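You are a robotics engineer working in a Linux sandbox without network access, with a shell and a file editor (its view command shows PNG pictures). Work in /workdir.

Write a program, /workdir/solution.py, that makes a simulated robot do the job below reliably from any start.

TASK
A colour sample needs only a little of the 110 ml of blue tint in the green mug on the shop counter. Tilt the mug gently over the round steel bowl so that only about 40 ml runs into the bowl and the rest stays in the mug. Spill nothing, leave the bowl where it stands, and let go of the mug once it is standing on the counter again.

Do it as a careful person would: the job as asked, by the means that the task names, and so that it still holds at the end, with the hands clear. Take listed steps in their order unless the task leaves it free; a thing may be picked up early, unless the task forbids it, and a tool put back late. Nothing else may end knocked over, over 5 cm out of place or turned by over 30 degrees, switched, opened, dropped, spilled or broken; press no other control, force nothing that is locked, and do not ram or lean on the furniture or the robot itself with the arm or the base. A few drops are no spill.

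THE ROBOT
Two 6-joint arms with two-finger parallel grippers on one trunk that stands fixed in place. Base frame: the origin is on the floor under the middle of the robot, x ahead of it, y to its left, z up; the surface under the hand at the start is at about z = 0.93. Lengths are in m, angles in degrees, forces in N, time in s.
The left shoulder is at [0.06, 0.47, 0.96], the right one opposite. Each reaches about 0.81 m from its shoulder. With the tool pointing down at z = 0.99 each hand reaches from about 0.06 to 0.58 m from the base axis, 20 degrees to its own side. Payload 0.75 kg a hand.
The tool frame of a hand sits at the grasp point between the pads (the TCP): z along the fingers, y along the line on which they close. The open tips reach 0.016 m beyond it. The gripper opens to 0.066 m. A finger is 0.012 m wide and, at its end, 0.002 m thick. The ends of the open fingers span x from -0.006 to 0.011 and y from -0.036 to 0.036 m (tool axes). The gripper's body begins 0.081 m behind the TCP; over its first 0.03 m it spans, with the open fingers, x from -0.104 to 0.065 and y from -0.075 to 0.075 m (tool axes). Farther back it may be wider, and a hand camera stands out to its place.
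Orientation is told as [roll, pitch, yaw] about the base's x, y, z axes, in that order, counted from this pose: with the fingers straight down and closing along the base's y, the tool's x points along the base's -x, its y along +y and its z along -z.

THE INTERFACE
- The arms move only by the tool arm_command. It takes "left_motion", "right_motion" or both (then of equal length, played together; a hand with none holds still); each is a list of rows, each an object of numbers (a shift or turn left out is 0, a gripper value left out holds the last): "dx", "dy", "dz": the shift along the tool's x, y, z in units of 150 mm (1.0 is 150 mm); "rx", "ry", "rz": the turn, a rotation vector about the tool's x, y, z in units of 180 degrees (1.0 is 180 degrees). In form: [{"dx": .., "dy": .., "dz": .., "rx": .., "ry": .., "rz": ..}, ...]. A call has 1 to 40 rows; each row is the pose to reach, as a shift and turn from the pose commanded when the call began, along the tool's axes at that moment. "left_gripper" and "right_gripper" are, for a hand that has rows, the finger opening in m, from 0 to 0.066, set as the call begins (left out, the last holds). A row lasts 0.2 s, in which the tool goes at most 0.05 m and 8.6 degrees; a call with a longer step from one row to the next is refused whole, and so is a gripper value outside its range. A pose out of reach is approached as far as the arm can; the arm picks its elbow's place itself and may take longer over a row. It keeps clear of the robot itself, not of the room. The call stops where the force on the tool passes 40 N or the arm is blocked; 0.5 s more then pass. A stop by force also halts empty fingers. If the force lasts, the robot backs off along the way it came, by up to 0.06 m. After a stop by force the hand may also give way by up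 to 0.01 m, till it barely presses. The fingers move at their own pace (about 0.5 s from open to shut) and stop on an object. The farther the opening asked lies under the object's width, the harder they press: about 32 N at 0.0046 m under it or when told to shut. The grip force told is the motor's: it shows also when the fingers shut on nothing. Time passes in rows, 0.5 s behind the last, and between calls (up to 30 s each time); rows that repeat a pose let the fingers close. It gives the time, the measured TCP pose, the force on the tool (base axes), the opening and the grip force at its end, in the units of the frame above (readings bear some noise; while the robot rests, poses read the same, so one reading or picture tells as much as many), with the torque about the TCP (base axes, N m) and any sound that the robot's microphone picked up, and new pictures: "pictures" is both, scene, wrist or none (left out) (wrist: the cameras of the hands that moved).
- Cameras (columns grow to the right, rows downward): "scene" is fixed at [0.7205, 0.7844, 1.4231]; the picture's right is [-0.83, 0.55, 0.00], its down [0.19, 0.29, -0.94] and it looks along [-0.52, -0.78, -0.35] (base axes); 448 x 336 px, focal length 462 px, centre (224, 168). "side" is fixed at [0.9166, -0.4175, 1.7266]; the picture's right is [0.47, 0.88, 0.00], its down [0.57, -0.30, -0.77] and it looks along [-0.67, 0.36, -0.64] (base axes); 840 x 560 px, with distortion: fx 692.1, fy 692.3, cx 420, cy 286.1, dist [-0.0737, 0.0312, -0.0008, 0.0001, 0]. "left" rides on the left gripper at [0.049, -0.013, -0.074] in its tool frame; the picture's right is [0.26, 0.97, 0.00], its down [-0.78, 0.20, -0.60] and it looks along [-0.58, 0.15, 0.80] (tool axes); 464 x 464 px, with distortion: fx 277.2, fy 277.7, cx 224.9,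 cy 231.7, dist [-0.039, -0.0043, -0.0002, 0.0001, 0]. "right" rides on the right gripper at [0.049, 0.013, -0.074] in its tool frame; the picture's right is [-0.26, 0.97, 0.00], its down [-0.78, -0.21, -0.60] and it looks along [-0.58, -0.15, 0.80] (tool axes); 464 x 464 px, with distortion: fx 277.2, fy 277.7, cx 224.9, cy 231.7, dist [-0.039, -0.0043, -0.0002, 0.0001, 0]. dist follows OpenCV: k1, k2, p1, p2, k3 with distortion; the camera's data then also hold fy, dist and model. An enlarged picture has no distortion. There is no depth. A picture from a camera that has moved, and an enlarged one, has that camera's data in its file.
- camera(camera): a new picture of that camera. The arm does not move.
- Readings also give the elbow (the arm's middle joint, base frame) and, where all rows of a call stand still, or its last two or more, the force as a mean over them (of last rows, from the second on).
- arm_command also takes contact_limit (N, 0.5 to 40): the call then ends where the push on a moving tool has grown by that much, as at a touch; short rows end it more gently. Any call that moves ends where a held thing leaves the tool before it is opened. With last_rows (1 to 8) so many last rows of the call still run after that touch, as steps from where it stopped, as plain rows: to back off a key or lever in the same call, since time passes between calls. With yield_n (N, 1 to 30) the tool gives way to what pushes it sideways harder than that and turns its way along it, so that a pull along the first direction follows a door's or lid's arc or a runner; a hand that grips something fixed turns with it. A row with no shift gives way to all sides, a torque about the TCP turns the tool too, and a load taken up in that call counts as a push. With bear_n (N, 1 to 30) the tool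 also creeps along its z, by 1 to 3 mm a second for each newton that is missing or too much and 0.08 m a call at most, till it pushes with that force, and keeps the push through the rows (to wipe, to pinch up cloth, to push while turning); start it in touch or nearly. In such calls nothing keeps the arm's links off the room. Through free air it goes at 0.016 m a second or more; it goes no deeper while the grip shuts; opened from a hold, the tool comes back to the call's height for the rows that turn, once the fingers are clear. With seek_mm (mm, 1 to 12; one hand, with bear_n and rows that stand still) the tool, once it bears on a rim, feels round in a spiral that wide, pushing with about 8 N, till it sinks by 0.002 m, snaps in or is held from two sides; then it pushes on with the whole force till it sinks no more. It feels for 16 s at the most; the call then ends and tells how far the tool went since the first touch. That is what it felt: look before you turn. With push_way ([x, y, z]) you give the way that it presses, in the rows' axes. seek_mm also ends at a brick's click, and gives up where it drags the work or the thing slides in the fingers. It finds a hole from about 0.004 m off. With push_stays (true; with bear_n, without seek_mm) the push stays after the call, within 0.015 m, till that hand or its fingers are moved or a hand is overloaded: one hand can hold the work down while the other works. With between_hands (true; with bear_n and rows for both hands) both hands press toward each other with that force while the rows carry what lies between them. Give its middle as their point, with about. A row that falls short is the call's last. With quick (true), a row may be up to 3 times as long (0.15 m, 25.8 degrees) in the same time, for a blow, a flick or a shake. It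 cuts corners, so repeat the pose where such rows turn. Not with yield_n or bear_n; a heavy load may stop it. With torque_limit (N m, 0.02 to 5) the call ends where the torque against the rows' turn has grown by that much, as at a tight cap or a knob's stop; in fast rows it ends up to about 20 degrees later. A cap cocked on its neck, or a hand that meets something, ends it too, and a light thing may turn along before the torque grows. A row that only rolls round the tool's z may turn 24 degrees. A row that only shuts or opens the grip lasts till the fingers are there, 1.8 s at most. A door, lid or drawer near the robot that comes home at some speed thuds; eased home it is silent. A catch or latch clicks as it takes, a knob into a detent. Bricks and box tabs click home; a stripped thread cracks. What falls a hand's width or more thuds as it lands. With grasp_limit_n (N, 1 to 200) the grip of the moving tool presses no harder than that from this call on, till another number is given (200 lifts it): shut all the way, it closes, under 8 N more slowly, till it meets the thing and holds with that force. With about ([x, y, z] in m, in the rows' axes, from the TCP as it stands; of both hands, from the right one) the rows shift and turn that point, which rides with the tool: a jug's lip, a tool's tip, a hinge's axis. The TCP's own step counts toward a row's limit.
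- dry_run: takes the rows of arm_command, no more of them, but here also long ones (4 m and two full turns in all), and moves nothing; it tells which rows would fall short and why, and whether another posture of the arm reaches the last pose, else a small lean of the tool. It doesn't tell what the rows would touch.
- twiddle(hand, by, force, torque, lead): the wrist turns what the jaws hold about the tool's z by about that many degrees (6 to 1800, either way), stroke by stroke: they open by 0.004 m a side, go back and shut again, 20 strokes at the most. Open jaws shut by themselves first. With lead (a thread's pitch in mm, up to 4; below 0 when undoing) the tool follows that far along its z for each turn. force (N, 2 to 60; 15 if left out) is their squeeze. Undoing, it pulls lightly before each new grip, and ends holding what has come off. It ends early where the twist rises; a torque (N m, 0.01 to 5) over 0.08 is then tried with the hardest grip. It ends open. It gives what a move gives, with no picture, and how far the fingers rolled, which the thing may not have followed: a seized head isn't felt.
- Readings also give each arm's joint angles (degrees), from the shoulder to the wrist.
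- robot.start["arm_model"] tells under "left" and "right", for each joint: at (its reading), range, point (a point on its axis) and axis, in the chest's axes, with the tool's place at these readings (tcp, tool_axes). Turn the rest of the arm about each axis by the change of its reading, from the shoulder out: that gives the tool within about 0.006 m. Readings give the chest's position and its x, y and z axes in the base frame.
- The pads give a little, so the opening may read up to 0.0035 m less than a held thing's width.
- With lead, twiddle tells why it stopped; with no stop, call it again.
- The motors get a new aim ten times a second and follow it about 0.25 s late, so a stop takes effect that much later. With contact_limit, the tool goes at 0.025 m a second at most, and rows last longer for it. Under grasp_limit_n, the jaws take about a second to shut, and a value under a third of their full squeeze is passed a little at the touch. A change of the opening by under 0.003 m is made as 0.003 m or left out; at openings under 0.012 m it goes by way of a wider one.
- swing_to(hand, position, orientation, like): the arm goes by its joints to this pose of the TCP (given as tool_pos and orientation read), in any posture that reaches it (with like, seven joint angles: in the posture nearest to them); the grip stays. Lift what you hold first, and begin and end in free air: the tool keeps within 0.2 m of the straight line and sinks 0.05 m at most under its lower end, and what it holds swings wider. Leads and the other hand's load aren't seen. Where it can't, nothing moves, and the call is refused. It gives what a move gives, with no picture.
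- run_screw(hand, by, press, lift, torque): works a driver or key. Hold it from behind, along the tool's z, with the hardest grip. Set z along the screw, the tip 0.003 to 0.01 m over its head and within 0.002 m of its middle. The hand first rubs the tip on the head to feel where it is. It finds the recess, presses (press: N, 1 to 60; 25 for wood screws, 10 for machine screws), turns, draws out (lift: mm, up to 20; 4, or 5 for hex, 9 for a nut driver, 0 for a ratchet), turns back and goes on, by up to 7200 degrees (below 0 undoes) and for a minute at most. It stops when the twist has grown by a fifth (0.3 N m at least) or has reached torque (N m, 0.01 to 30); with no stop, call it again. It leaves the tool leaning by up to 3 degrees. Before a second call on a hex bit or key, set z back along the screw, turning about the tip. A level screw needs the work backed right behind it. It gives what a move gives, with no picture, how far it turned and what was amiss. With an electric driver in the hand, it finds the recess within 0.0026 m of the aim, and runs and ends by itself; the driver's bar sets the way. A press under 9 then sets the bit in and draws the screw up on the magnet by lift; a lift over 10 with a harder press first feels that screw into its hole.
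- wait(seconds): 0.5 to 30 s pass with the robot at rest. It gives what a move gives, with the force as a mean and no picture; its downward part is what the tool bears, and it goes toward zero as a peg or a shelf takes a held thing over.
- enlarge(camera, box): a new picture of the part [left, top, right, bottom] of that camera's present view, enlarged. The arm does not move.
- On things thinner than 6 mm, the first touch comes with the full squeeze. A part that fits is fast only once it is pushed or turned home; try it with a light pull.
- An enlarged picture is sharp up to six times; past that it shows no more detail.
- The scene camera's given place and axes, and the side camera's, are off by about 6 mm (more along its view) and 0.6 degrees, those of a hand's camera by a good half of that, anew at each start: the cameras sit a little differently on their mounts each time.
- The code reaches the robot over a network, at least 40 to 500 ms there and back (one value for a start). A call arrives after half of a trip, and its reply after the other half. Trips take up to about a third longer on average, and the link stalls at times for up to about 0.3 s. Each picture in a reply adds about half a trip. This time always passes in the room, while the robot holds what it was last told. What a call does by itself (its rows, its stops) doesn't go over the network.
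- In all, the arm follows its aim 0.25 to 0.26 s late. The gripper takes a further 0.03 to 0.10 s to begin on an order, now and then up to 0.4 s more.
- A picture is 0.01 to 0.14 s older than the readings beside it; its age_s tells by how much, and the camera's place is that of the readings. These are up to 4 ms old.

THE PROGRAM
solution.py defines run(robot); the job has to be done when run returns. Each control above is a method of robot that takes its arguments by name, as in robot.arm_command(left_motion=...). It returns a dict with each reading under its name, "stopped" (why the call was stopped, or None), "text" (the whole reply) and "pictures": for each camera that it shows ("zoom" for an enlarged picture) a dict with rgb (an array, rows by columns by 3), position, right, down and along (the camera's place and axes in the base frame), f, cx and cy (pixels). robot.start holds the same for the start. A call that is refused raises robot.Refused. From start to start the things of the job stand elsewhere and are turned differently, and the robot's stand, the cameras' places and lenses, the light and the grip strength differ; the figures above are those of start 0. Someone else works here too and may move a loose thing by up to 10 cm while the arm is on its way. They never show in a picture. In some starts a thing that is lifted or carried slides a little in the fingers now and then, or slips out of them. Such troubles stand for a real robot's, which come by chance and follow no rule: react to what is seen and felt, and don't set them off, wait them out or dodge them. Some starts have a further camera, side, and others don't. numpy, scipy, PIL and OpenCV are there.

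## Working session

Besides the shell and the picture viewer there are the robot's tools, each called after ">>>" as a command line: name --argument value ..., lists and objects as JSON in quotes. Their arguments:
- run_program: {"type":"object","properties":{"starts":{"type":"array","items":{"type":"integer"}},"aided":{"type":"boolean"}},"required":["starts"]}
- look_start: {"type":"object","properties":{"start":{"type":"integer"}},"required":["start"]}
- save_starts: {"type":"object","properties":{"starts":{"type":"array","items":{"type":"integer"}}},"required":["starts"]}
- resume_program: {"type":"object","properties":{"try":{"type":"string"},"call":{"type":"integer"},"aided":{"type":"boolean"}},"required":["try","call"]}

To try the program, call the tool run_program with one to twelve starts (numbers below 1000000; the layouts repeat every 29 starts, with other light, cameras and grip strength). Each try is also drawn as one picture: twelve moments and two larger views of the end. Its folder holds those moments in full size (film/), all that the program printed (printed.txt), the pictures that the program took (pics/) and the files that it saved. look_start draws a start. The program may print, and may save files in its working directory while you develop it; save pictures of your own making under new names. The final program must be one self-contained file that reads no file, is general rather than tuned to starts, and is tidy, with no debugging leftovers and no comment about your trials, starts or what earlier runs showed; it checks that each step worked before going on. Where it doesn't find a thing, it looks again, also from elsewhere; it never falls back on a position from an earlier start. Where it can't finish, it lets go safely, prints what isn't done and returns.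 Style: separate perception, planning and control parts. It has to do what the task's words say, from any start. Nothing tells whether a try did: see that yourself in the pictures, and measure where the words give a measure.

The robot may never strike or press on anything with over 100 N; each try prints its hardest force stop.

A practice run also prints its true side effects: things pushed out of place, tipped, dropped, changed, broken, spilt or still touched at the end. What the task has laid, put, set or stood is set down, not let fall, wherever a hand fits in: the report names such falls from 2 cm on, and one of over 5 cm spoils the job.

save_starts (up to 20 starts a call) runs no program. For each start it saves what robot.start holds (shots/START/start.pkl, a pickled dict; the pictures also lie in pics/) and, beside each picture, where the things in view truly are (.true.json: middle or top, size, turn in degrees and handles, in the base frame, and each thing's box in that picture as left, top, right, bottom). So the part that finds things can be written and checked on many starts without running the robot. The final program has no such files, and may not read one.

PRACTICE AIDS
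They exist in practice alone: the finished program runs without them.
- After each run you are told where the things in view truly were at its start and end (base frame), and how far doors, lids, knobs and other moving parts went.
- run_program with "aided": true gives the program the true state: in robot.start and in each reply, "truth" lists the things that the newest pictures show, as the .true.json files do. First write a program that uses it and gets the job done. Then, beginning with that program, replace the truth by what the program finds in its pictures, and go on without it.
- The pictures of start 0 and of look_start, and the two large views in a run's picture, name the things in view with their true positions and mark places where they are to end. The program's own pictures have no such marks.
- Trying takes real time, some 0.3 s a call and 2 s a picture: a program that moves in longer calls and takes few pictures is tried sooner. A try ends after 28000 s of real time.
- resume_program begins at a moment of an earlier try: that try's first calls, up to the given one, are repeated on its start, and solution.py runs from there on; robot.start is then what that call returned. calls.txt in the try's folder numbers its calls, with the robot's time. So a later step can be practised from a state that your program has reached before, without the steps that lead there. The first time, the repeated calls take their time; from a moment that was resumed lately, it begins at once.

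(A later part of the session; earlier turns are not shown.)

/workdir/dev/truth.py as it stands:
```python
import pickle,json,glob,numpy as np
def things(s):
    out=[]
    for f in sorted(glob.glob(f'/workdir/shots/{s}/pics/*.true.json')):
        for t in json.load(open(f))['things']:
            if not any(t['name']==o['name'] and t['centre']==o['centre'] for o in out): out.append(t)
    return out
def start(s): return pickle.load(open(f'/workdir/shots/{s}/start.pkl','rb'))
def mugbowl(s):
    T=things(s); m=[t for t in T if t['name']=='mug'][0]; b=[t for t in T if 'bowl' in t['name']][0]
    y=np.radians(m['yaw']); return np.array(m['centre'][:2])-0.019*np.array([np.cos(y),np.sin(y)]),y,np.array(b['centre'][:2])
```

```bash
cd /workdir; cat src/d_control.py
```

```text
# --------------------------------------------------------------------------
# Control: one arm with its gripper and camera
# --------------------------------------------------------------------------

JOINT_FRICTION = np.array([0.2, 0.6, 0.35, 0.25, 0.25, 0.25])    # degrees by which each joint sticks

LEAST_AIM = np.array([-np.inf, -np.inf, 19.0, -np.inf, 4.0, -np.inf])    # keeps elbow and wrist from flipping
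STRETCHED_ELBOW = 62.0        # under which the joints' friction may read as a collision
EMPTY_OPENING = 0.002

# Paces, in metres and degrees a row.
BRISK = (0.028, 5.5)
STEADY = (0.014, 3.5)
CAREFUL = (0.008, 1.5)
GENTLE = (0.006, 0.7)


class Stopped(Trouble):
    """The robot has ended a move early."""


def straight(start, goal, count=12):
    share = np.linspace(0, 1, count)[:, None]
    spin = Rotation.from_matrix(goal[:3, :3] @ start[:3, :3].T).as_rotvec()
    poses = shift((1 - share) * start[:3, 3] + share * goal[:3, 3])
    poses[:, :3, :3] = Rotation.from_rotvec(share * spin).as_matrix() @ start[:3, :3]
    return poses


def resample(path, knots, at):
    return np.column_stack([np.interp(at, knots, column) for column in path.T])


def rows_between(poses, pace):
    """How many rows each step of a path takes at this pace."""
    turns = Rotation.from_matrix(poses[:-1, :3, :3]).inv() * Rotation.from_matrix(poses[1:, :3, :3])
    return np.maximum(np.linalg.norm(np.diff(poses[:, :3, 3], axis=0), axis=1) / pace[0],
                      np.degrees(turns.magnitude()) / pace[1])


class Hand:
    """An arm with its gripper and camera.  Its aim leads the wanted pose by the soft joints' sag and friction."""

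    def __init__(self, robot, side):
        self.robot, self.side = robot, side
        self.arm = Kinematics(robot.start, side)
        self.read(robot.start)
        self.aim = self.joints
        self.drift = np.zeros(6)         # which way each joint last moved
        self.lost_sag = np.zeros(6)      # what a stop has taken out of the aim
        self.stiff_loads = set()         # whether friction has stopped it with the mug (True) or without (False)
        self.camera = View(robot.start["pictures"][side])
        self.camera.pose = np.linalg.inv(self.pose) @ self.camera.pose
        self.finger_pictures = [self.camera.rgb]
        self.mount_error = np.zeros(3)
        self.hold = None                 # the tool's pose on the mug while it has the mug
        self.home = None                 # the pose in which that mug stood, as this hand measured it
        self.at_mug = False

    def read(self, reply):
        self.pose, self.opening = pose_from_reading(reply, self.side), reply[self.side + "_width"]

    @property
    def joints(self):
        return self.arm.joints(self.pose)

    @property
    def mug(self):
        return self.pose @ np.linalg.inv(self.hold)

    # Moving

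    def play(self, aims, opening):
        """Send aims for the joints as rows, with more between them where a step would be too long.

        Returns why the arm was stopped, or None.
        """
        path = np.vstack([self.aim, aims])
        knots = np.concatenate([[0], np.cumsum(np.ceil(rows_between(self.arm.pose(path), (0.046, 8.0)) + 1e-6))])
        aims = resample(path, knots, np.arange(1, knots[-1] + 1))
        for first in range(0, len(aims), 40):
            batch = aims[first:first + 40]
            steps = np.linalg.inv(self.arm.pose(self.aim)) @ self.arm.pose(batch)
            rows = np.hstack([steps[:, :3, 3] / 0.15, Rotation.from_matrix(steps[:, :3, :3]).as_rotvec() / np.pi])
            order = {self.side + "_motion": [dict(zip(("dx", "dy", "dz", "rx", "ry", "rz"), row))
                                             for row in rows.tolist()]}
            if opening is not None:
                order[self.side + "_gripper"] = opening
            try:
                reply = self.robot.arm_command(**order)
            except self.robot.Refused as refusal:
                raise Trouble(f"a move of the {self.side} arm was refused: {refusal}") from refusal
            self.read(reply)
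            self.aim = batch[-1]
            if reply["stopped"]:
                return reply["stopped"]
        return None

    def glide(self, path, pace, opening=None, unload=False, sinking=0):
        """Follow a short path of joint angles with a soft start and end, and a fresh measure of the sag.

        With `unload` the lead fades, so that the counter takes over the weight.  With `sinking` 1 or -1,
        shoulder and elbow both bear down or up against their friction.
        """
        knots = self.row_count(path, pace)
        count = int(knots[-1]) + (12 if unload else 4)
        speed = np.minimum(np.minimum(np.arange(1, count + 1), np.arange(count, 0, -1)), 3)
        share = np.concatenate([[0], np.cumsum(speed) / speed.sum()])
        wanted = resample(path, knots, share * knots[-1])
        wanted += (self.joints - wanted[0]) * (1 - share[:, None])
        sag = self.aim - self.joints - JOINT_FRICTION * self.drift + self.lost_sag
        aims = []
        for before, joints, done in zip(wanted, wanted[1:], share[1:]):
            self.drift = np.clip(self.drift + (joints - before) / 0.15, -1, 1)
            if sinking:
                self.drift[1:3] = 2 * sinking
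            aims.append(joints + sag * (1 - done * unload) + JOINT_FRICTION * self.drift)
        stop = self.play(np.maximum(aims, LEAST_AIM), opening)
        self.lost_sag = np.zeros(6)
        if stop:
            self.aim, self.drift, self.lost_sag = self.joints, np.zeros(6), sag
            raise Stopped(f"the {self.side} arm was stopped: {stop}")
        if rows_between(np.array([self.pose, self.arm.pose(path[-1])]), (0.08, 25.0))[0] > 1:
            raise Trouble(f"the {self.side} arm did not follow")

    def inch(self, path, pace, opening):
        """Go on along a path by rising and sinking in turn, so that shoulder and elbow never pull against each other."""
        path = path[np.abs(path[:-1] - self.joints).max(axis=1).argmin():]
        count = int(np.abs(np.diff(path[:, 2])).sum() / 4) + 1
        for goal in resample(path, np.linspace(0, count, len(path)), np.arange(1, count + 1)):
            peak = self.arm.peak_between(self.joints, goal)
            self.glide(np.array([self.joints, peak]), pace, opening, sinking=-1)
            self.glide(np.array([self.joints, goal]), pace, opening, sinking=1)

    def row_count(self, path, pace):
        return np.concatenate([[0], np.cumsum(rows_between(self.arm.pose(path), pace) + 1e-6)])

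    def track(self, path, pace, opening=None, longest=16, unload=False):
        """Follow a path of joint angles in pieces.  A stretched arm whose friction has once stopped it inches on."""
        knots, load = self.row_count(path, pace), self.hold is not None
        ends = np.linspace(0, knots[-1], int(knots[-1] / longest) + 2)
        for begin, end in zip(ends, ends[1:]):
            piece = resample(path, knots, np.linspace(begin, end, 40))
            stretched = piece[:, 2].min() < STRETCHED_ELBOW and not unload
            if not (stretched and load in self.stiff_loads):
                try:
                    self.glide(piece, pace, opening, unload)
                    continue
                except Stopped:
                    if not stretched or self.opening < EMPTY_OPENING:
                        raise
                    self.stiff_loads.add(load)
            self.inch(piece, pace, opening)

    def follow(self, poses, pace, **options):
        self.track(np.unwrap(self.arm.joints(self.arm.leaned_into_reach(poses)), period=360, axis=0), pace, **options)

    def move(self, pose, pace, **options):
        self.follow(straight(self.pose, pose), pace, **options)

    def swing(self, pose, **options):
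        """Go through free air by the joints, unless the hand is there already."""
        goal = self.arm.joints(pose)
        if np.abs(goal - self.joints).max() > 2.5 or options:
            self.track(np.linspace(self.joints, goal, 20), BRISK, longest=34, **options)

    def grip(self, opening):
        self.glide(np.array([self.joints] * 2), GENTLE, opening)

    # Looking

    def take(self, picture):
        """The picture as a view.  Its camera's place also tells where the hand has settled."""
        view = View(picture)
        self.pose = view.pose @ np.linalg.inv(self.camera.pose)
        view.pose = view.pose @ shift(self.mount_error)
        return view

    def look(self):
        """The camera's whole picture.  The first ones with open fingers also tell how the camera is mounted."""
        picture = self.robot.camera(camera=self.side)["pictures"][self.side]
        if self.opening > WIDE_OPEN - 0.001 and len(self.finger_pictures) < 6:
            self.finger_pictures.append(View(picture).rgb)
            self.mount_error = camera_offset(self.camera, self.finger_pictures)
        return self.take(picture)

    def look_closely(self, rim, radius):
        """An enlarged picture of this much round a rim's middle, as far as that is in view."""
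        points = transform(np.linalg.inv(self.pose) @ rim, circle(radius, 12))
        pixels = self.camera.project(points - self.camera.pose[:3, :3] @ self.mount_error)
        low = np.clip(pixels.min(axis=0), 0, self.camera.size - 40)
        high = np.clip(pixels.max(axis=0), low + 40, self.camera.size)
        box = [int(value) for value in (*low, *high)]
        return self.take(self.robot.enlarge(camera=self.side, box=box)["pictures"]["zoom"])

    def sight(self, vessel, candidate, least=0.55):
        """The sighting of a vessel that stands about there, or None."""
        view = self.look_closely(shift(candidate), 1.5 * vessel.radius)
        sway = 8.0 if angle_between(view.position - candidate, UP) > 25 else 0.5
        rim = fit_rim(view, vessel, shift(candidate), 0.008, sway, least, 0.9 if vessel is BOWL else 2.0)
        return None if rim is None else sighting_of(view, vessel, rim)

    def find(self, vessel):
        """The sighting of a vessel that stands anywhere in view, or None."""
        sightings = (self.sight(vessel, candidate) for candidate in ring_candidates(self.look(), vessel))
        return next(filter(None, sightings), None)

    def gauge_standing(self):
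        """The pose of the mug below the camera, the volume in it and the counter's edge, or None."""
        whole = self.look()
        for candidate in ring_candidates(whole, MUG):
            view = self.look_closely(shift(candidate), HANDLE_REACH + 0.01)
            rim = fit_rim(view, MUG, shift(candidate), 0.008, 0.5, 0.55, slack=2.5)
            if rim is not None and abs(rim[2, 3] - MUG.rim_z) < 0.03:
                mug = find_handle(view, rim)
                tint = None if mug is None else fit_standing_tint(self.look_closely(mug, MUG_RADIUS + 0.008), mug)
                return tint and (*tint, counter_edge(whole, tint[0]))
        return None

    def sight_held(self, mug):
        """The pose of the mug that the other hand holds about there, or None."""
        guess = likeliest_rim(self.look_closely(mug, MUG_RADIUS + 0.05), mug, 0.045)
        return fit_rim(self.look_closely(guess, MUG_RADIUS + 0.012), MUG, guess, 0.005, 3.0, 0.45)

    def refit(self, mug, reach, sway):
        """A close picture of the mug and its pose in it; that is None if it is not within `reach` of this one."""
        view = self.look_closely(mug, MUG_RADIUS + reach)
        return view, fit_rim(view, MUG, mug, reach, sway)

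    # Handling the mug

    def pick(self, mug, hold):
        """Steer the fingers over the wall by sight, pinch it and lift."""
        self.swing(lifted(backed_off(mug @ hold)), opening=WALL_OPENING)
        self.at_mug = True
        for step, reach in enumerate((0.025, 0.012, 0.01, 0.008, 0.008, 0.008)):
            _, mug = self.refit(mug, reach, 3.0)
            if mug is None:
                raise Trouble("the mug is no longer where the hand was going")
            goal = mug @ hold
            if np.linalg.norm((goal - self.pose)[:3, 3]) < (0.002 if step < 4 else 0.004):
                break
            self.move(goal if step else backed_off(goal, 0.045), CAREFUL)
        else:
            raise Trouble("the fingers did not get round the mug's wall")
        self.grip(0.0)
        if not EMPTY_OPENING < self.opening < 0.013:
            raise Trouble("the fingers did not close on the mug's wall")
        self.home, self.hold = mug, np.linalg.inv(mug) @ self.pose
        self.check_hold()
        for _ in range(2):
            self.move(lifted(self.home) @ self.hold, GENTLE)
            self.check_hold()

    def check_hold(self):
        """Measure anew how the mug sits in the fingers.  Returns the picture."""
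        if self.opening < EMPTY_OPENING:
            self.hold = None
            raise Trouble("the mug has slipped out of the fingers")
        for slide, reach in ((0.0, 0.008), (0.008, 0.016), (0.024, 0.016)):
            view, mug = self.refit(self.mug @ shift(-slide * UP), reach, 6.0)
            if mug is not None:
                self.hold = np.linalg.inv(mug) @ self.pose
                return view
        return view

    def has_slid(self):
        return transform(self.hold, 0.016 * UP[None])[0, 2] > -LEAST_DEPTH

    def bring(self, mugs, pace, **options):
        """Take the held mug through these poses."""
        self.follow(mugs @ self.hold, pace, **options)

    def stand_mug(self, home):
        """Lower the mug till the counter bears it, and let go."""
        self.move(shift(0.01 * UP) @ home @ self.hold, GENTLE)
        goal = shift(-0.003 * UP) @ home @ self.hold
        for _ in range(3):
            self.move(goal, GENTLE, unload=True)
            if self.pose[2, 3] > goal[2, 3] - 0.005:
                break
            goal[2, 3] = self.pose[2, 3] - 0.003
        self.withdraw()

    def withdraw(self):
        """Open the fingers and draw them off the mug."""
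        if self.opening > EMPTY_OPENING:
            self.grip(WALL_OPENING)
        self.hold = None
        clear = backed_off(self.pose)
        self.move(clear, CAREFUL)
        self.at_mug = False
        self.swing(lifted(clear), opening=WIDE_OPEN)


class Meter:
    """Follows the tint in the held mug by its edge on the wall, from a known volume on."""

    def __init__(self, hand, volume):
        self.hand, self.volume = hand, volume
        self.hold, self.up = None, UP
        self.bias = 0.0      # by which the edge's shape overstates the tilt
        self.up, head = self.measure(3.0, 0.012)
        self.bias = self.tilt - tilt_for(volume, head)
        self.tilt -= self.bias

    def measure(self, sway, reach):
        """The surface's normal and head.  The mug's place in the fingers counts as fixed unless it has jumped."""
        for _ in range(3):
            view = self.hand.check_hold()
            if self.hold is None or rows_between(np.array([self.hold, self.hand.hold]), (0.001, 1.5))[0] > 1:
                self.hold = self.hand.hold
            mug = self.hand.pose @ np.linalg.inv(self.hold)
            heads = head_for(self.volume, angle_between(self.up, mug[:3, 2]) - self.bias) + np.arange(-reach, reach, 0.0003)
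            surface = fit_tilted_tint(view, mug, self.hand.pose, self.hand.opening, self.up, sway, heads)
            if surface:
                self.tilt = angle_between(surface[0], mug[:3, 2]) - self.bias
                return surface
        raise Trouble("the tint does not show in the held mug")

    def read(self):
        _, head = self.measure(0.01, 0.009)
        self.volume = float(tint_volume(self.tilt, head))
        return self.volume
```

```bash
cd /workdir; cat src/e_job.py
```

```text
# --------------------------------------------------------------------------
# Control: the job
# --------------------------------------------------------------------------

# Where the cameras are aimed in a search: x, and y counted toward the hand's own side.
SEARCH_TARGETS = [(0.42, 0.15), (0.38, 0.35), (0.42, -0.08), (0.3, 0.1), (0.4, 0.58), (0.56, 0.2)]
ROUNDS = 12
POUR_STEPS = 25
NEAR_HEAD = -0.003            # of the tint just before it runs
MOST_HEAD = 0.006             # beyond this it would gush
RUN_ON = 2.5                  # what still runs out while the mug is tilted back
HOLDING_SLACK = 5.0           # of the joints' reserve that may be used up once the mug is held
LIP_TOLERANCE = 0.01
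TOP_UP_FROM = 6.0             # a shortfall in the standing mug for which it is taken up again


class NotFound(Exception):
    """A thing shows from nowhere."""


class Job:
    def __init__(self, robot):
        self.robot = robot
        self.hands = [Hand(robot, side) for side in ("left", "right")]
        self.bowl = None              # the middle of its rim
        self.watch = {}               # for each hand, where it aimed to see the bowl and what it saw
        self.mug = None               # its pose on the counter
        self.edge = None              # the x of the counter's near edge
        self.volume = None            # what is in the mug
        self.rest = None              # what is to stay in it
        self.relay_worth = RELAY_WORTH
        self.touched = False
        self.tilted = False

    def other(self, hand):
        return self.hands[hand is self.hands[0]]

    # Finding the things

    def search(self, vessel, hands):
        for x, y in SEARCH_TARGETS:
            for hand in hands:
                hand.swing(lookout(hand.arm, np.array([x, y * np.sign(hand.arm.shoulder[1]), vessel.rim_z])))
                seen = hand.find(vessel)
                if seen:
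                    return seen.place
        raise NotFound(f"the {vessel.name} was not found")

    def watch_bowl(self, hand, place):
        """Aim this hand's camera at the bowl, and note what it sees."""
        self.watch.pop(hand, None)
        for offset in ([0, 0, 0], [0, 0, -0.05], [-0.05, 0, 0], [0.05, 0, 0]):
            post = lookout(hand.arm, place + offset)
            hand.swing(post)
            seen = hand.find(BOWL)
            if seen and np.linalg.norm(seen.place - place) < 0.12:
                self.watch[hand] = post, seen
                return

    def locate_bowl(self):
        """Fix the bowl's place from both sides."""
        place = self.search(BOWL, self.hands) if self.bowl is None else self.bowl
        for _ in range(3):
            for hand in self.hands:
                self.watch_bowl(hand, place)
            sightings = [seen for _, seen in self.watch.values()]
            if not sightings:
                place = self.search(BOWL, self.hands)
            elif np.linalg.norm(sightings[0].place - sightings[-1].place) < 0.05:
                self.bowl = fuse(sightings)
                return
        raise Trouble("the cameras do not agree on the bowl's place")

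    def bowl_has_moved(self, hand):
        """Check the bowl with the free hand's camera, and follow it if someone has moved it.  None if it is hidden."""
        post, before = self.watch.get(hand, (hand.pose, None))
        seen = hand.sight(BOWL, before.raw_place if before else self.bowl, least=0.4) or hand.find(BOWL)
        if not seen or np.linalg.norm(seen.place - self.bowl) > 0.14:
            return None
        move = (seen.raw_place - before.raw_place) * [1, 1, 0] if before else seen.place - self.bowl
        if (angle_between(seen.raw_place - seen.camera, before.raw_place - seen.camera) < 1.2 if before
                else np.linalg.norm(move) < 0.025):
            return False
        self.bowl, self.watch[hand] = self.bowl + move, (post, seen)
        return True

    def make_room_for(self, hand):
        idle = self.other(hand)
        idle.swing(self.watch[idle][0] if idle in self.watch else lookout(idle.arm, self.bowl))

    def inspect_mug(self, hand=None):
        """Look down into the standing mug for its pose and contents.  Returns the hand that looked."""
        place = self.search(MUG, self.hands) if self.mug is None else self.mug[:3, 3]
        for attempt in range(6):
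            nearest = sorted(self.hands, key=lambda one: (one is not hand, np.linalg.norm(one.arm.shoulder - place)))
            options = [(one, pose) for one in nearest for pose in overlooks(one.arm, place)]
            if not options:
                break
            looker, pose = options[attempt % len(options)]
            self.make_room_for(looker)
            looker.swing(pose)
            gauge = looker.gauge_standing()
            if not gauge:
                seen = looker.find(MUG)
                place = seen.place if seen else self.search(MUG, nearest)
                continue
            mug, volume, edge = gauge
            aimed, place = place, mug[:3, 3]
            if np.linalg.norm((place - aimed)[:2]) < 0.035:
                self.mug, self.volume = standing(place, bearing(mug[:3, 0])), volume
                if not self.touched:
                    self.edge = edge
                if not self.tilted:
                    self.rest = self.volume - DOSE
                return looker
        raise NotFound("the standing mug's handle and contents could not be made out")

    # Moving the mug

    def plan(self):
        """Choose a hand and a hold, from a look at the mug with that hand's own camera."""
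        hand = plan = None
        for _ in range(3):
            looker = self.inspect_mug(hand)
            plan = plan_job([one.arm for one in self.hands], self.mug, self.bowl, self.edge,
                            pour_tilts(self.volume, self.rest), self.relay_worth) or plan
            hand = next(one for one in self.hands if one.arm is plan.arm) if plan else self.other(looker)
            if hand is looker:
                break
        if not plan:
            raise Trouble("no arm reaches both the mug and the bowl")
        self.make_room_for(hand)
        return hand, plan

    def carry(self, hand, goal, firmly=True):
        """Take the mug to this pose, with an eye on how it sits in the fingers; `firmly` gives up if it has slid far."""
        _, mugs = carry(hand.arm, hand.hold, hand.mug, goal, self.bowl)
        rows = np.concatenate([[0], np.cumsum(rows_between(mugs @ hand.hold, STEADY))])
        ends = np.searchsorted(rows, np.linspace(0, rows[-1], int(rows[-1] / 9) + 2)).clip(max=len(mugs) - 1)
        for first, last in zip(ends, ends[1:]):
            if firmly and hand.has_slid():
                raise Trouble("the mug has slid in the fingers")
            if last > first:
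                hand.bring(mugs[first:last + 1], STEADY)
                hand.check_hold()
        hand.move(goal @ hand.hold, GENTLE)

    def set_down(self, hand, home, near, firmly=False):
        spot = plan_set_down(hand.arm, hand.hold, hand.mug, home, near, self.bowl)
        if rows_between(np.array([hand.mug, spot]), (0.04, 15.0))[0] > 1:
            self.carry(hand, lifted(spot), firmly)
        self.mug = standing(spot[:3, 3], bearing(spot[:3, 0]))
        hand.stand_mug(spot)

    # Pouring

    def lip_is_off(self, hand):
        """Check the held mug against the bowl with the free hand's camera, and note by how much the arm misses."""
        watcher = self.other(hand)
        if watcher not in self.watch:
            return False
        expected = shift(self.watch[watcher][1].raw_place - self.bowl) @ hand.mug
        seen = watcher.sight_held(expected)
        if seen is None or np.linalg.norm((seen - expected)[:3, 3]) > 0.06:
            return False
        miss = (seen - expected)[:3, 3] * [1, 1, 0]
        if np.linalg.norm(miss - hand.arm.miss) < LIP_TOLERANCE:
            return False
        hand.arm.miss = miss
        return True

    def stage(self, hand, tilts):
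        """Bring the lip over the bowl at the first tilt.  Returns the stance."""
        self.bowl_has_moved(self.other(hand))
        for _ in range(5):
            plan = plan_pour(hand.arm, hand.hold, hand.mug, self.bowl, tilts, HOLDING_SLACK)
            if not plan:
                break
            stance = plan[1]
            self.carry(hand, pouring(stance, tilts[0], hand.hold, self.bowl))
            reach = hand.arm.margin(pouring(stance, tilts[1:], hand.hold, self.bowl) @ hand.hold)
            if not self.bowl_has_moved(self.other(hand)) and not self.lip_is_off(hand) and reach > -HOLDING_SLACK - 2:
                return stance
        self.relay_worth = 1 / RELAY_WORTH
        raise Trouble("the mug could not be brought over the bowl")

    def tilt_to(self, hand, stance, tilt, pace=GENTLE):
        if hand.has_slid():
            raise Trouble("the mug has slid in the fingers")
        hand.move(pouring(stance, tilt, hand.hold, self.bowl) @ hand.hold, pace)

    def pour(self, hand):
        """Tilt in ever smaller steps while the meter follows the tint, and tilt back when the rest is left."""
        tilts = pour_tilts(self.volume, self.rest)
        stance = self.stage(hand, tilts)
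        try:
            tilt = tilt_for(self.volume, NEAR_HEAD) - Meter(hand, self.volume).tilt
            tilt += angle_between(hand.mug[:3, 2], UP)
            self.tilted = True
            self.tilt_to(hand, stance, tilt)
            self.robot.wait(seconds=1.0)
            meter = Meter(hand, self.volume)
            for _ in range(POUR_STEPS):
                due = self.volume - self.rest
                if due < RUN_ON:
                    break
                step = max(np.clip((due - 7) / 9, 0.3, 2.5), 0.5 * (tilt_for(self.volume, POUR_HEAD) - meter.tilt))
                tilt += min(step, tilt_for(self.volume, MOST_HEAD) - meter.tilt)
                self.tilt_to(hand, stance, tilt)
                self.volume = meter.read()
        finally:
            if hand.hold is not None:
                back = np.linspace(angle_between(hand.mug[:3, 2], UP), tilts[0], 8)
                hand.bring(pouring(stance, back, hand.hold, self.bowl), CAREFUL)
        hand.check_hold()

    # The whole

    def work_round(self):
        """Pick the mug up once, to stand it nearer or to pour.  Returns whether the dose is then in the bowl."""
        self.locate_bowl()
        hand, plan = self.plan()
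        if self.volume < self.rest + TOP_UP_FROM:
            return True
        self.touched = True
        hand.pick(self.mug, plan.hold)
        if plan.relay is not None:
            self.bowl_has_moved(self.other(hand))
            relay = shift((hand.home[2, 3] - MUG.rim_z) * UP) @ plan.relay
            self.set_down(hand, relay, relay, firmly=True)
            self.relay_worth = 0.01
            return False
        self.pour(hand)
        self.set_down(hand, hand.home, hand.home)
        self.inspect_mug(hand)
        return self.volume < self.rest + TOP_UP_FROM

    def free(self, hand):
        """Stand a held mug on the nearest free place of the counter, and draw the fingers off it."""
        for _ in range(ROUNDS):
            try:
                if hand.hold is not None:
                    hand.grip(0.0)
                    hand.check_hold()
                    self.set_down(hand, hand.home, hand.mug)
                elif hand.at_mug:
                    hand.withdraw()
            except Trouble as trouble:
                print(f"While freeing the hand, {trouble}.")

    def park(self, hand):
        try:
            if hand.at_mug:
                print(f"The {hand.side} hand could not be freed from the mug.")
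            else:
                hand.swing(lookout(hand.arm, hand.arm.shoulder + [0.4, 0, 0]))
        except Trouble as trouble:
            print(f"While drawing back, {trouble}.")

    def run(self):
        done = False
        for _ in range(ROUNDS):
            try:
                done = self.work_round()
            except Trouble as trouble:
                print(f"Beginning anew: {trouble}.")
            except NotFound as trouble:
                print(f"Giving up: {trouble}.")
                break
            for hand in self.hands:
                self.free(hand)
            if done or any(hand.at_mug for hand in self.hands):
                break
        for hand in self.hands:
            self.park(hand)
        poured = self.rest + DOSE - self.volume if self.tilted else 0.0
        print(f"{'Done' if done else 'Not done'}: about {poured:.0f} ml of {DOSE:.0f} ml have been poured.")


def run(robot):
    Job(robot).run()
```

```bash
cd /workdir; cat dev/trace.py; cat dev/e12.py; cat dev/fr.py; cat dev/lg.py; cat dev/pe2.py
```

```text
# ---- dev tracing ----
import pickle, traceback
np.set_printoptions(precision=3, suppress=True, linewidth=170)
LOG=[]; STATE={}
class Proxy:
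    def __init__(s,r): s.r=r; s.start=r.start; s.Refused=r.Refused
    def __getattr__(s,n):
        f=getattr(s.r,n)
        def g(**k):
            o=f(**k)
            if o.get('time_s') is not None: STATE['t']=o['time_s']
            if 'truth' in o and n in('camera','enlarge'):
                T=o['truth']; STATE['truth']=T['things'] if isinstance(T,dict) else T
            if n=='arm_command':
                for side in('left','right'):
                    if side+'_motion' in k and 'job' in STATE:
                        h=STATE['job'].hands[side=='right']
                        LOG.append(dict(tag='cmd',side=side,t=o['time_s'],F=o[side+'_ft_force'],M=o[side+'_moment'],q0=h.joints,aim0=h.aim,pose0=h.pose,rows=k[side+'_motion'],pose=pose_from_reading(o,side),drift=h.drift,stopped=o['stopped'],text=o['text'] if o['stopped'] else '',held=h.hold is not None))
                    if side+'_motion' in k: STATE['F']=max(STATE.get('F',0),np.linalg.norm(o[side+'_ft_force']))
            return o
        return g
def P(*a): print('%4.0f'%STATE.get('t',0),*a)
def tmug():
    t=[t for t in STATE.get('truth',[]) if t['name']=='mug']; return t[0] if t else None
def keep(tag,v,**k):
    LOG.append(dict(tag=tag,rgb=v.rgb.astype(np.uint8),pose=v.pose,focal=v.focal,centre=v.centre,lens=v.lens,truth=tmug(),t=STATE.get('t'),**k))
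def holdtxt(h):
    G=h.hold; r=level(bearing(G[:3,3])); t=np.cross(UP,r)
    return 'r%.1f d%.1f lean %.1f/%.1f az%.0f w%.1f'%(1e3*np.hypot(*G[:2,3]),-1e3*G[2,3],np.degrees(np.arcsin(G[:3,2]@t)),np.degrees(np.arcsin(G[:3,2]@r)),bearing(G[:3,3]),h.opening*1e3)
def wrapm(cls,name,after):
    f=getattr(cls,name)
    def g(*a,**k):
        o=f(*a,**k); after(o,*a,**k); return o
    setattr(cls,name,g)
def _ch(o,h):
    t=tmug(); keep('hold',o,mug=h.mug,tool=h.pose,side=h.side)
    P('  hold',holdtxt(h),'tilt %.1f'%angle_between(h.mug[:3,2],UP),'true',t and t['tilt'],'F%.0f'%STATE.pop('F',0),'q',h.joints.round().astype(int))
wrapm(Hand,'check_hold',_ch)
wrapm(Job,'locate_bowl',lambda o,j:P('bowl',j.bowl,[s.place[:2] for _,s in j.watch.values()]))
wrapm(Job,'bowl_has_moved',lambda o,j,h:P('bowlcheck same') if o is False else P('BOWL','MOVED' if o else 'HIDDEN',j.bowl))
wrapm(Job,'inspect_mug',lambda o,j,*a:P('mug',o.side,j.mug[:2,3],'hdl %.0f V %.1f rest %.1f'%(bearing(j.mug[:3,0]),j.volume,j.rest)))
wrapm(Job,'plan',lambda o,j:P('plan',o[0].side,'score %.1f az %.0f'%(o[1].score,bearing(o[1].hold[:3,3])),o[1].relay is not None and (o[1].relay[:2,3],round(bearing(o[1].relay[:3,0])))))
wrapm(Job,'stage',lambda o,j,h,t:P('stance lip %.0f heading %.0f inset %.0f'%(wrap(o.lip-bearing(h.hold[:3,3])),o.heading,1e3*np.linalg.norm(o.inset)),t.round()))
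def _ms(o,m,sway,reach):
    LOG[-1].update(tag='meter',sway=sway,Vin=m.volume,mhold=m.hold,opening=m.hand.opening,surf=o,mtilt=m.tilt)
wrapm(Meter,'measure',_ms)
wrapm(Meter,'__init__',lambda o,m,*a:P('METER tilt %.1f bias %.1f up'%(m.tilt,m.bias),np.degrees(m.up[:2]).round(1)))
wrapm(Meter,'read',lambda o,m:P('V %.1f tilt %.1f head %.1f'%(o,m.tilt,1e3*head_for(o,m.tilt))))
_ft=fit_standing_tint
def fit_standing_tint(view,mug):
    g=_ft(view,mug); keep('stand',view,mug=mug,out=g)
    return g
_rf=Hand.refit
def _refit(h,mug,reach,sway):
    v,m=_rf(h,mug,reach,sway)
    if h.hold is None:
        keep('servo',v,mug=m,guess=mug,tool=h.pose)
        P('  servo',None if m is None else ((m[:3,3]-mug[:3,3])*1e3).round(),None if m is None else 'lean %.1f'%angle_between(m[:3,2],UP),'F%.0f'%STATE.pop('F',0))
    return v,m
Hand.refit=_refit
def run(robot):
    import io,contextlib
    f=io.StringIO(); j=STATE['job']=Job(Proxy(robot))
    try:
        with contextlib.redirect_stdout(f): j.run()
    except Exception: f.write(traceback.format_exc())
    open('full.txt','w').write(f.getvalue()); pickle.dump(LOG,open('log.pkl','wb'))
    L=f.getvalue().splitlines(); last=None
    for l in L:
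        w=l.split()
        if l[:4].strip().isdigit() and w[1]=='V': last=l; continue
        if l[:4].strip().isdigit() and w[1] not in('mug','plan','stance','BOWL') or w[1:3]==['BOWL','lip']: continue
        if last: print(last); last=None
        print(l[:130])
_lr=likeliest_rim
def likeliest_rim(view,mug,reach):
    g=_lr(view,mug,reach); keep('coarse',view,mug=mug,out=g); return g
_sh=Hand.sight_held
def _sh2(h,mug):
    lc=Hand.look_closely; vs=[]
    def lc2(s,*a): v=lc(s,*a); vs.append(v); return v
    Hand.look_closely=lc2
    try: o=_sh(h,mug)
    finally: Hand.look_closely=lc
    j=STATE['job']; o2=j.other(h)
    keep('fine',vs[-1],mug=mug,out=o,guess=LOG[-1]['out'],held=o2.mug,bowl=j.bowl,raw=j.watch[h][1].raw_place,side=o2.side)
    P('BOWL lip',None if o is None else ((o-mug)[:3,3]*1e3).round(),'coarse',((LOG[-1]['guess']-mug)[:3,3]*1e3).round())
    return o
Hand.sight_held=_sh2
_ji=Job.__init__
def _ji2(j,r): _ji(j,r); STATE['job']=j
Job.__init__=_ji2
from lg import *
S=pickle.load(open('/workdir/shots/0/start.pkl','rb'))
ARMS={s:Kinematics(S,s) for s in('left','right')}
def jac(arm,q):
    T=arm.pose(q); J=[]
    for k in range(6):
        d=np.zeros(6); d[k]=.01; U=arm.pose(q+d)
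        J.append(np.r_[(U-T)[:3,3],Rotation.from_matrix(U[:3,:3]@T[:3,:3].T).as_rotvec()]/np.radians(.01))
    return np.array(J).T
def lastaim(e):
    r=e['rows'][-1]; st=shift(np.array([r['dx'],r['dy'],r['dz']])*.15); st[:3,:3]=Rotation.from_rotvec(np.array([r['rx'],r['ry'],r['rz']])*np.pi).as_matrix()
    arm=ARMS[e['side']]; return arm.joints(arm.pose(e['aim0'])@st)
if __name__=='__main__':
  np.set_printoptions(precision=1,suppress=True,linewidth=220)
  for e in load(sys.argv[1]):
    if e['tag']=='cmd' and e['side']==sys.argv[2] and float(sys.argv[3])<=e['t']<=float(sys.argv[4]):
        arm=ARMS[e['side']]; q=arm.joints(e['pose']); tau=(jac(arm,q).T@np.r_[e['F'],np.cross(-arm.hand*e['pose'][:3,2],e['F'])])[1:3]
        print('%.0f'%e['t'],'H' if e['held'] else '-','S' if e['stopped'] else ' ','n%2d'%len(e['rows']),'q4 %.0f'%q[2],'dq',wrap(q-e['q0'])[1:3],'lead',wrap(lastaim(e)-q)[1:3],'tau',tau,'F %.0f'%np.linalg.norm(e['F']),'z %.3f'%e['pose'][2,3])
import pickle,time,sys
exec(open('/workdir/src/a_geometry.py').read()+open('/workdir/src/b_perception.py').read())
np.set_printoptions(precision=3, suppress=True, linewidth=190)
from mont import mont
def mkview(e):
    v=View.__new__(View); v.rgb=e['rgb'].astype(np.float32); v.size=np.array(v.rgb.shape[1::-1]); v.pose=e['pose']; v.focal=e['focal']; v.centre=e['centre']; v.lens=e['lens']; return v
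def load(run): return pickle.load(open(f'/workdir/runs/{run}/log.pkl','rb'))
def draw(view,*ptss):
    im=view.rgb[:,:,::-1].astype(np.uint8).copy()
    for p,col in zip(ptss,((0,0,255),(255,0,255),(255,255,0))):
        for q in p: cv2.circle(im,(int(q[0]),int(q[1])),1,col,-1)
    return im
if __name__=='__main__':
    log=load(sys.argv[1]); idx=[int(a) for a in sys.argv[4:]] or range(len(log))
    mont([draw(mkview(log[i])) for i in idx],int(sys.argv[2]),'/workdir/dev/m1.png',float(sys.argv[3]),[f"{i} {log[i]['tag']}" for i in idx])
from pe import *
from truth import things
from multiprocessing import Pool
L={s:(m,b) for s,m,b in layouts()}
def edge(s):
    T=things(s); x=[t['centre'][0]-.325 for t in T if 'dish' in t['name']]+[t['centre'][0]-.30 for t in T if t['name']=='coat button']
    return min(x) if x else .36
def job(s):
    m,b=L[s]; o=[]
    for dm,db,V in(((0,0),(0,0),75),((0,0),(0,0),110),((.022,-.015),(.005,-.01),110),((.022,-.015),(.022,-.015),110),((-.02,.015),(0,0.01),110)):
        o.append(ev(shift([*dm,0])@m,b+[*db,0],V,edge(s)+dm[0]+.006))
    return '%d e%.2f '%(s,edge(s))+' '.join(o)
if __name__=='__main__':
    print('\n'.join(Pool(2).map(job,eval(sys.argv[1]))))
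```

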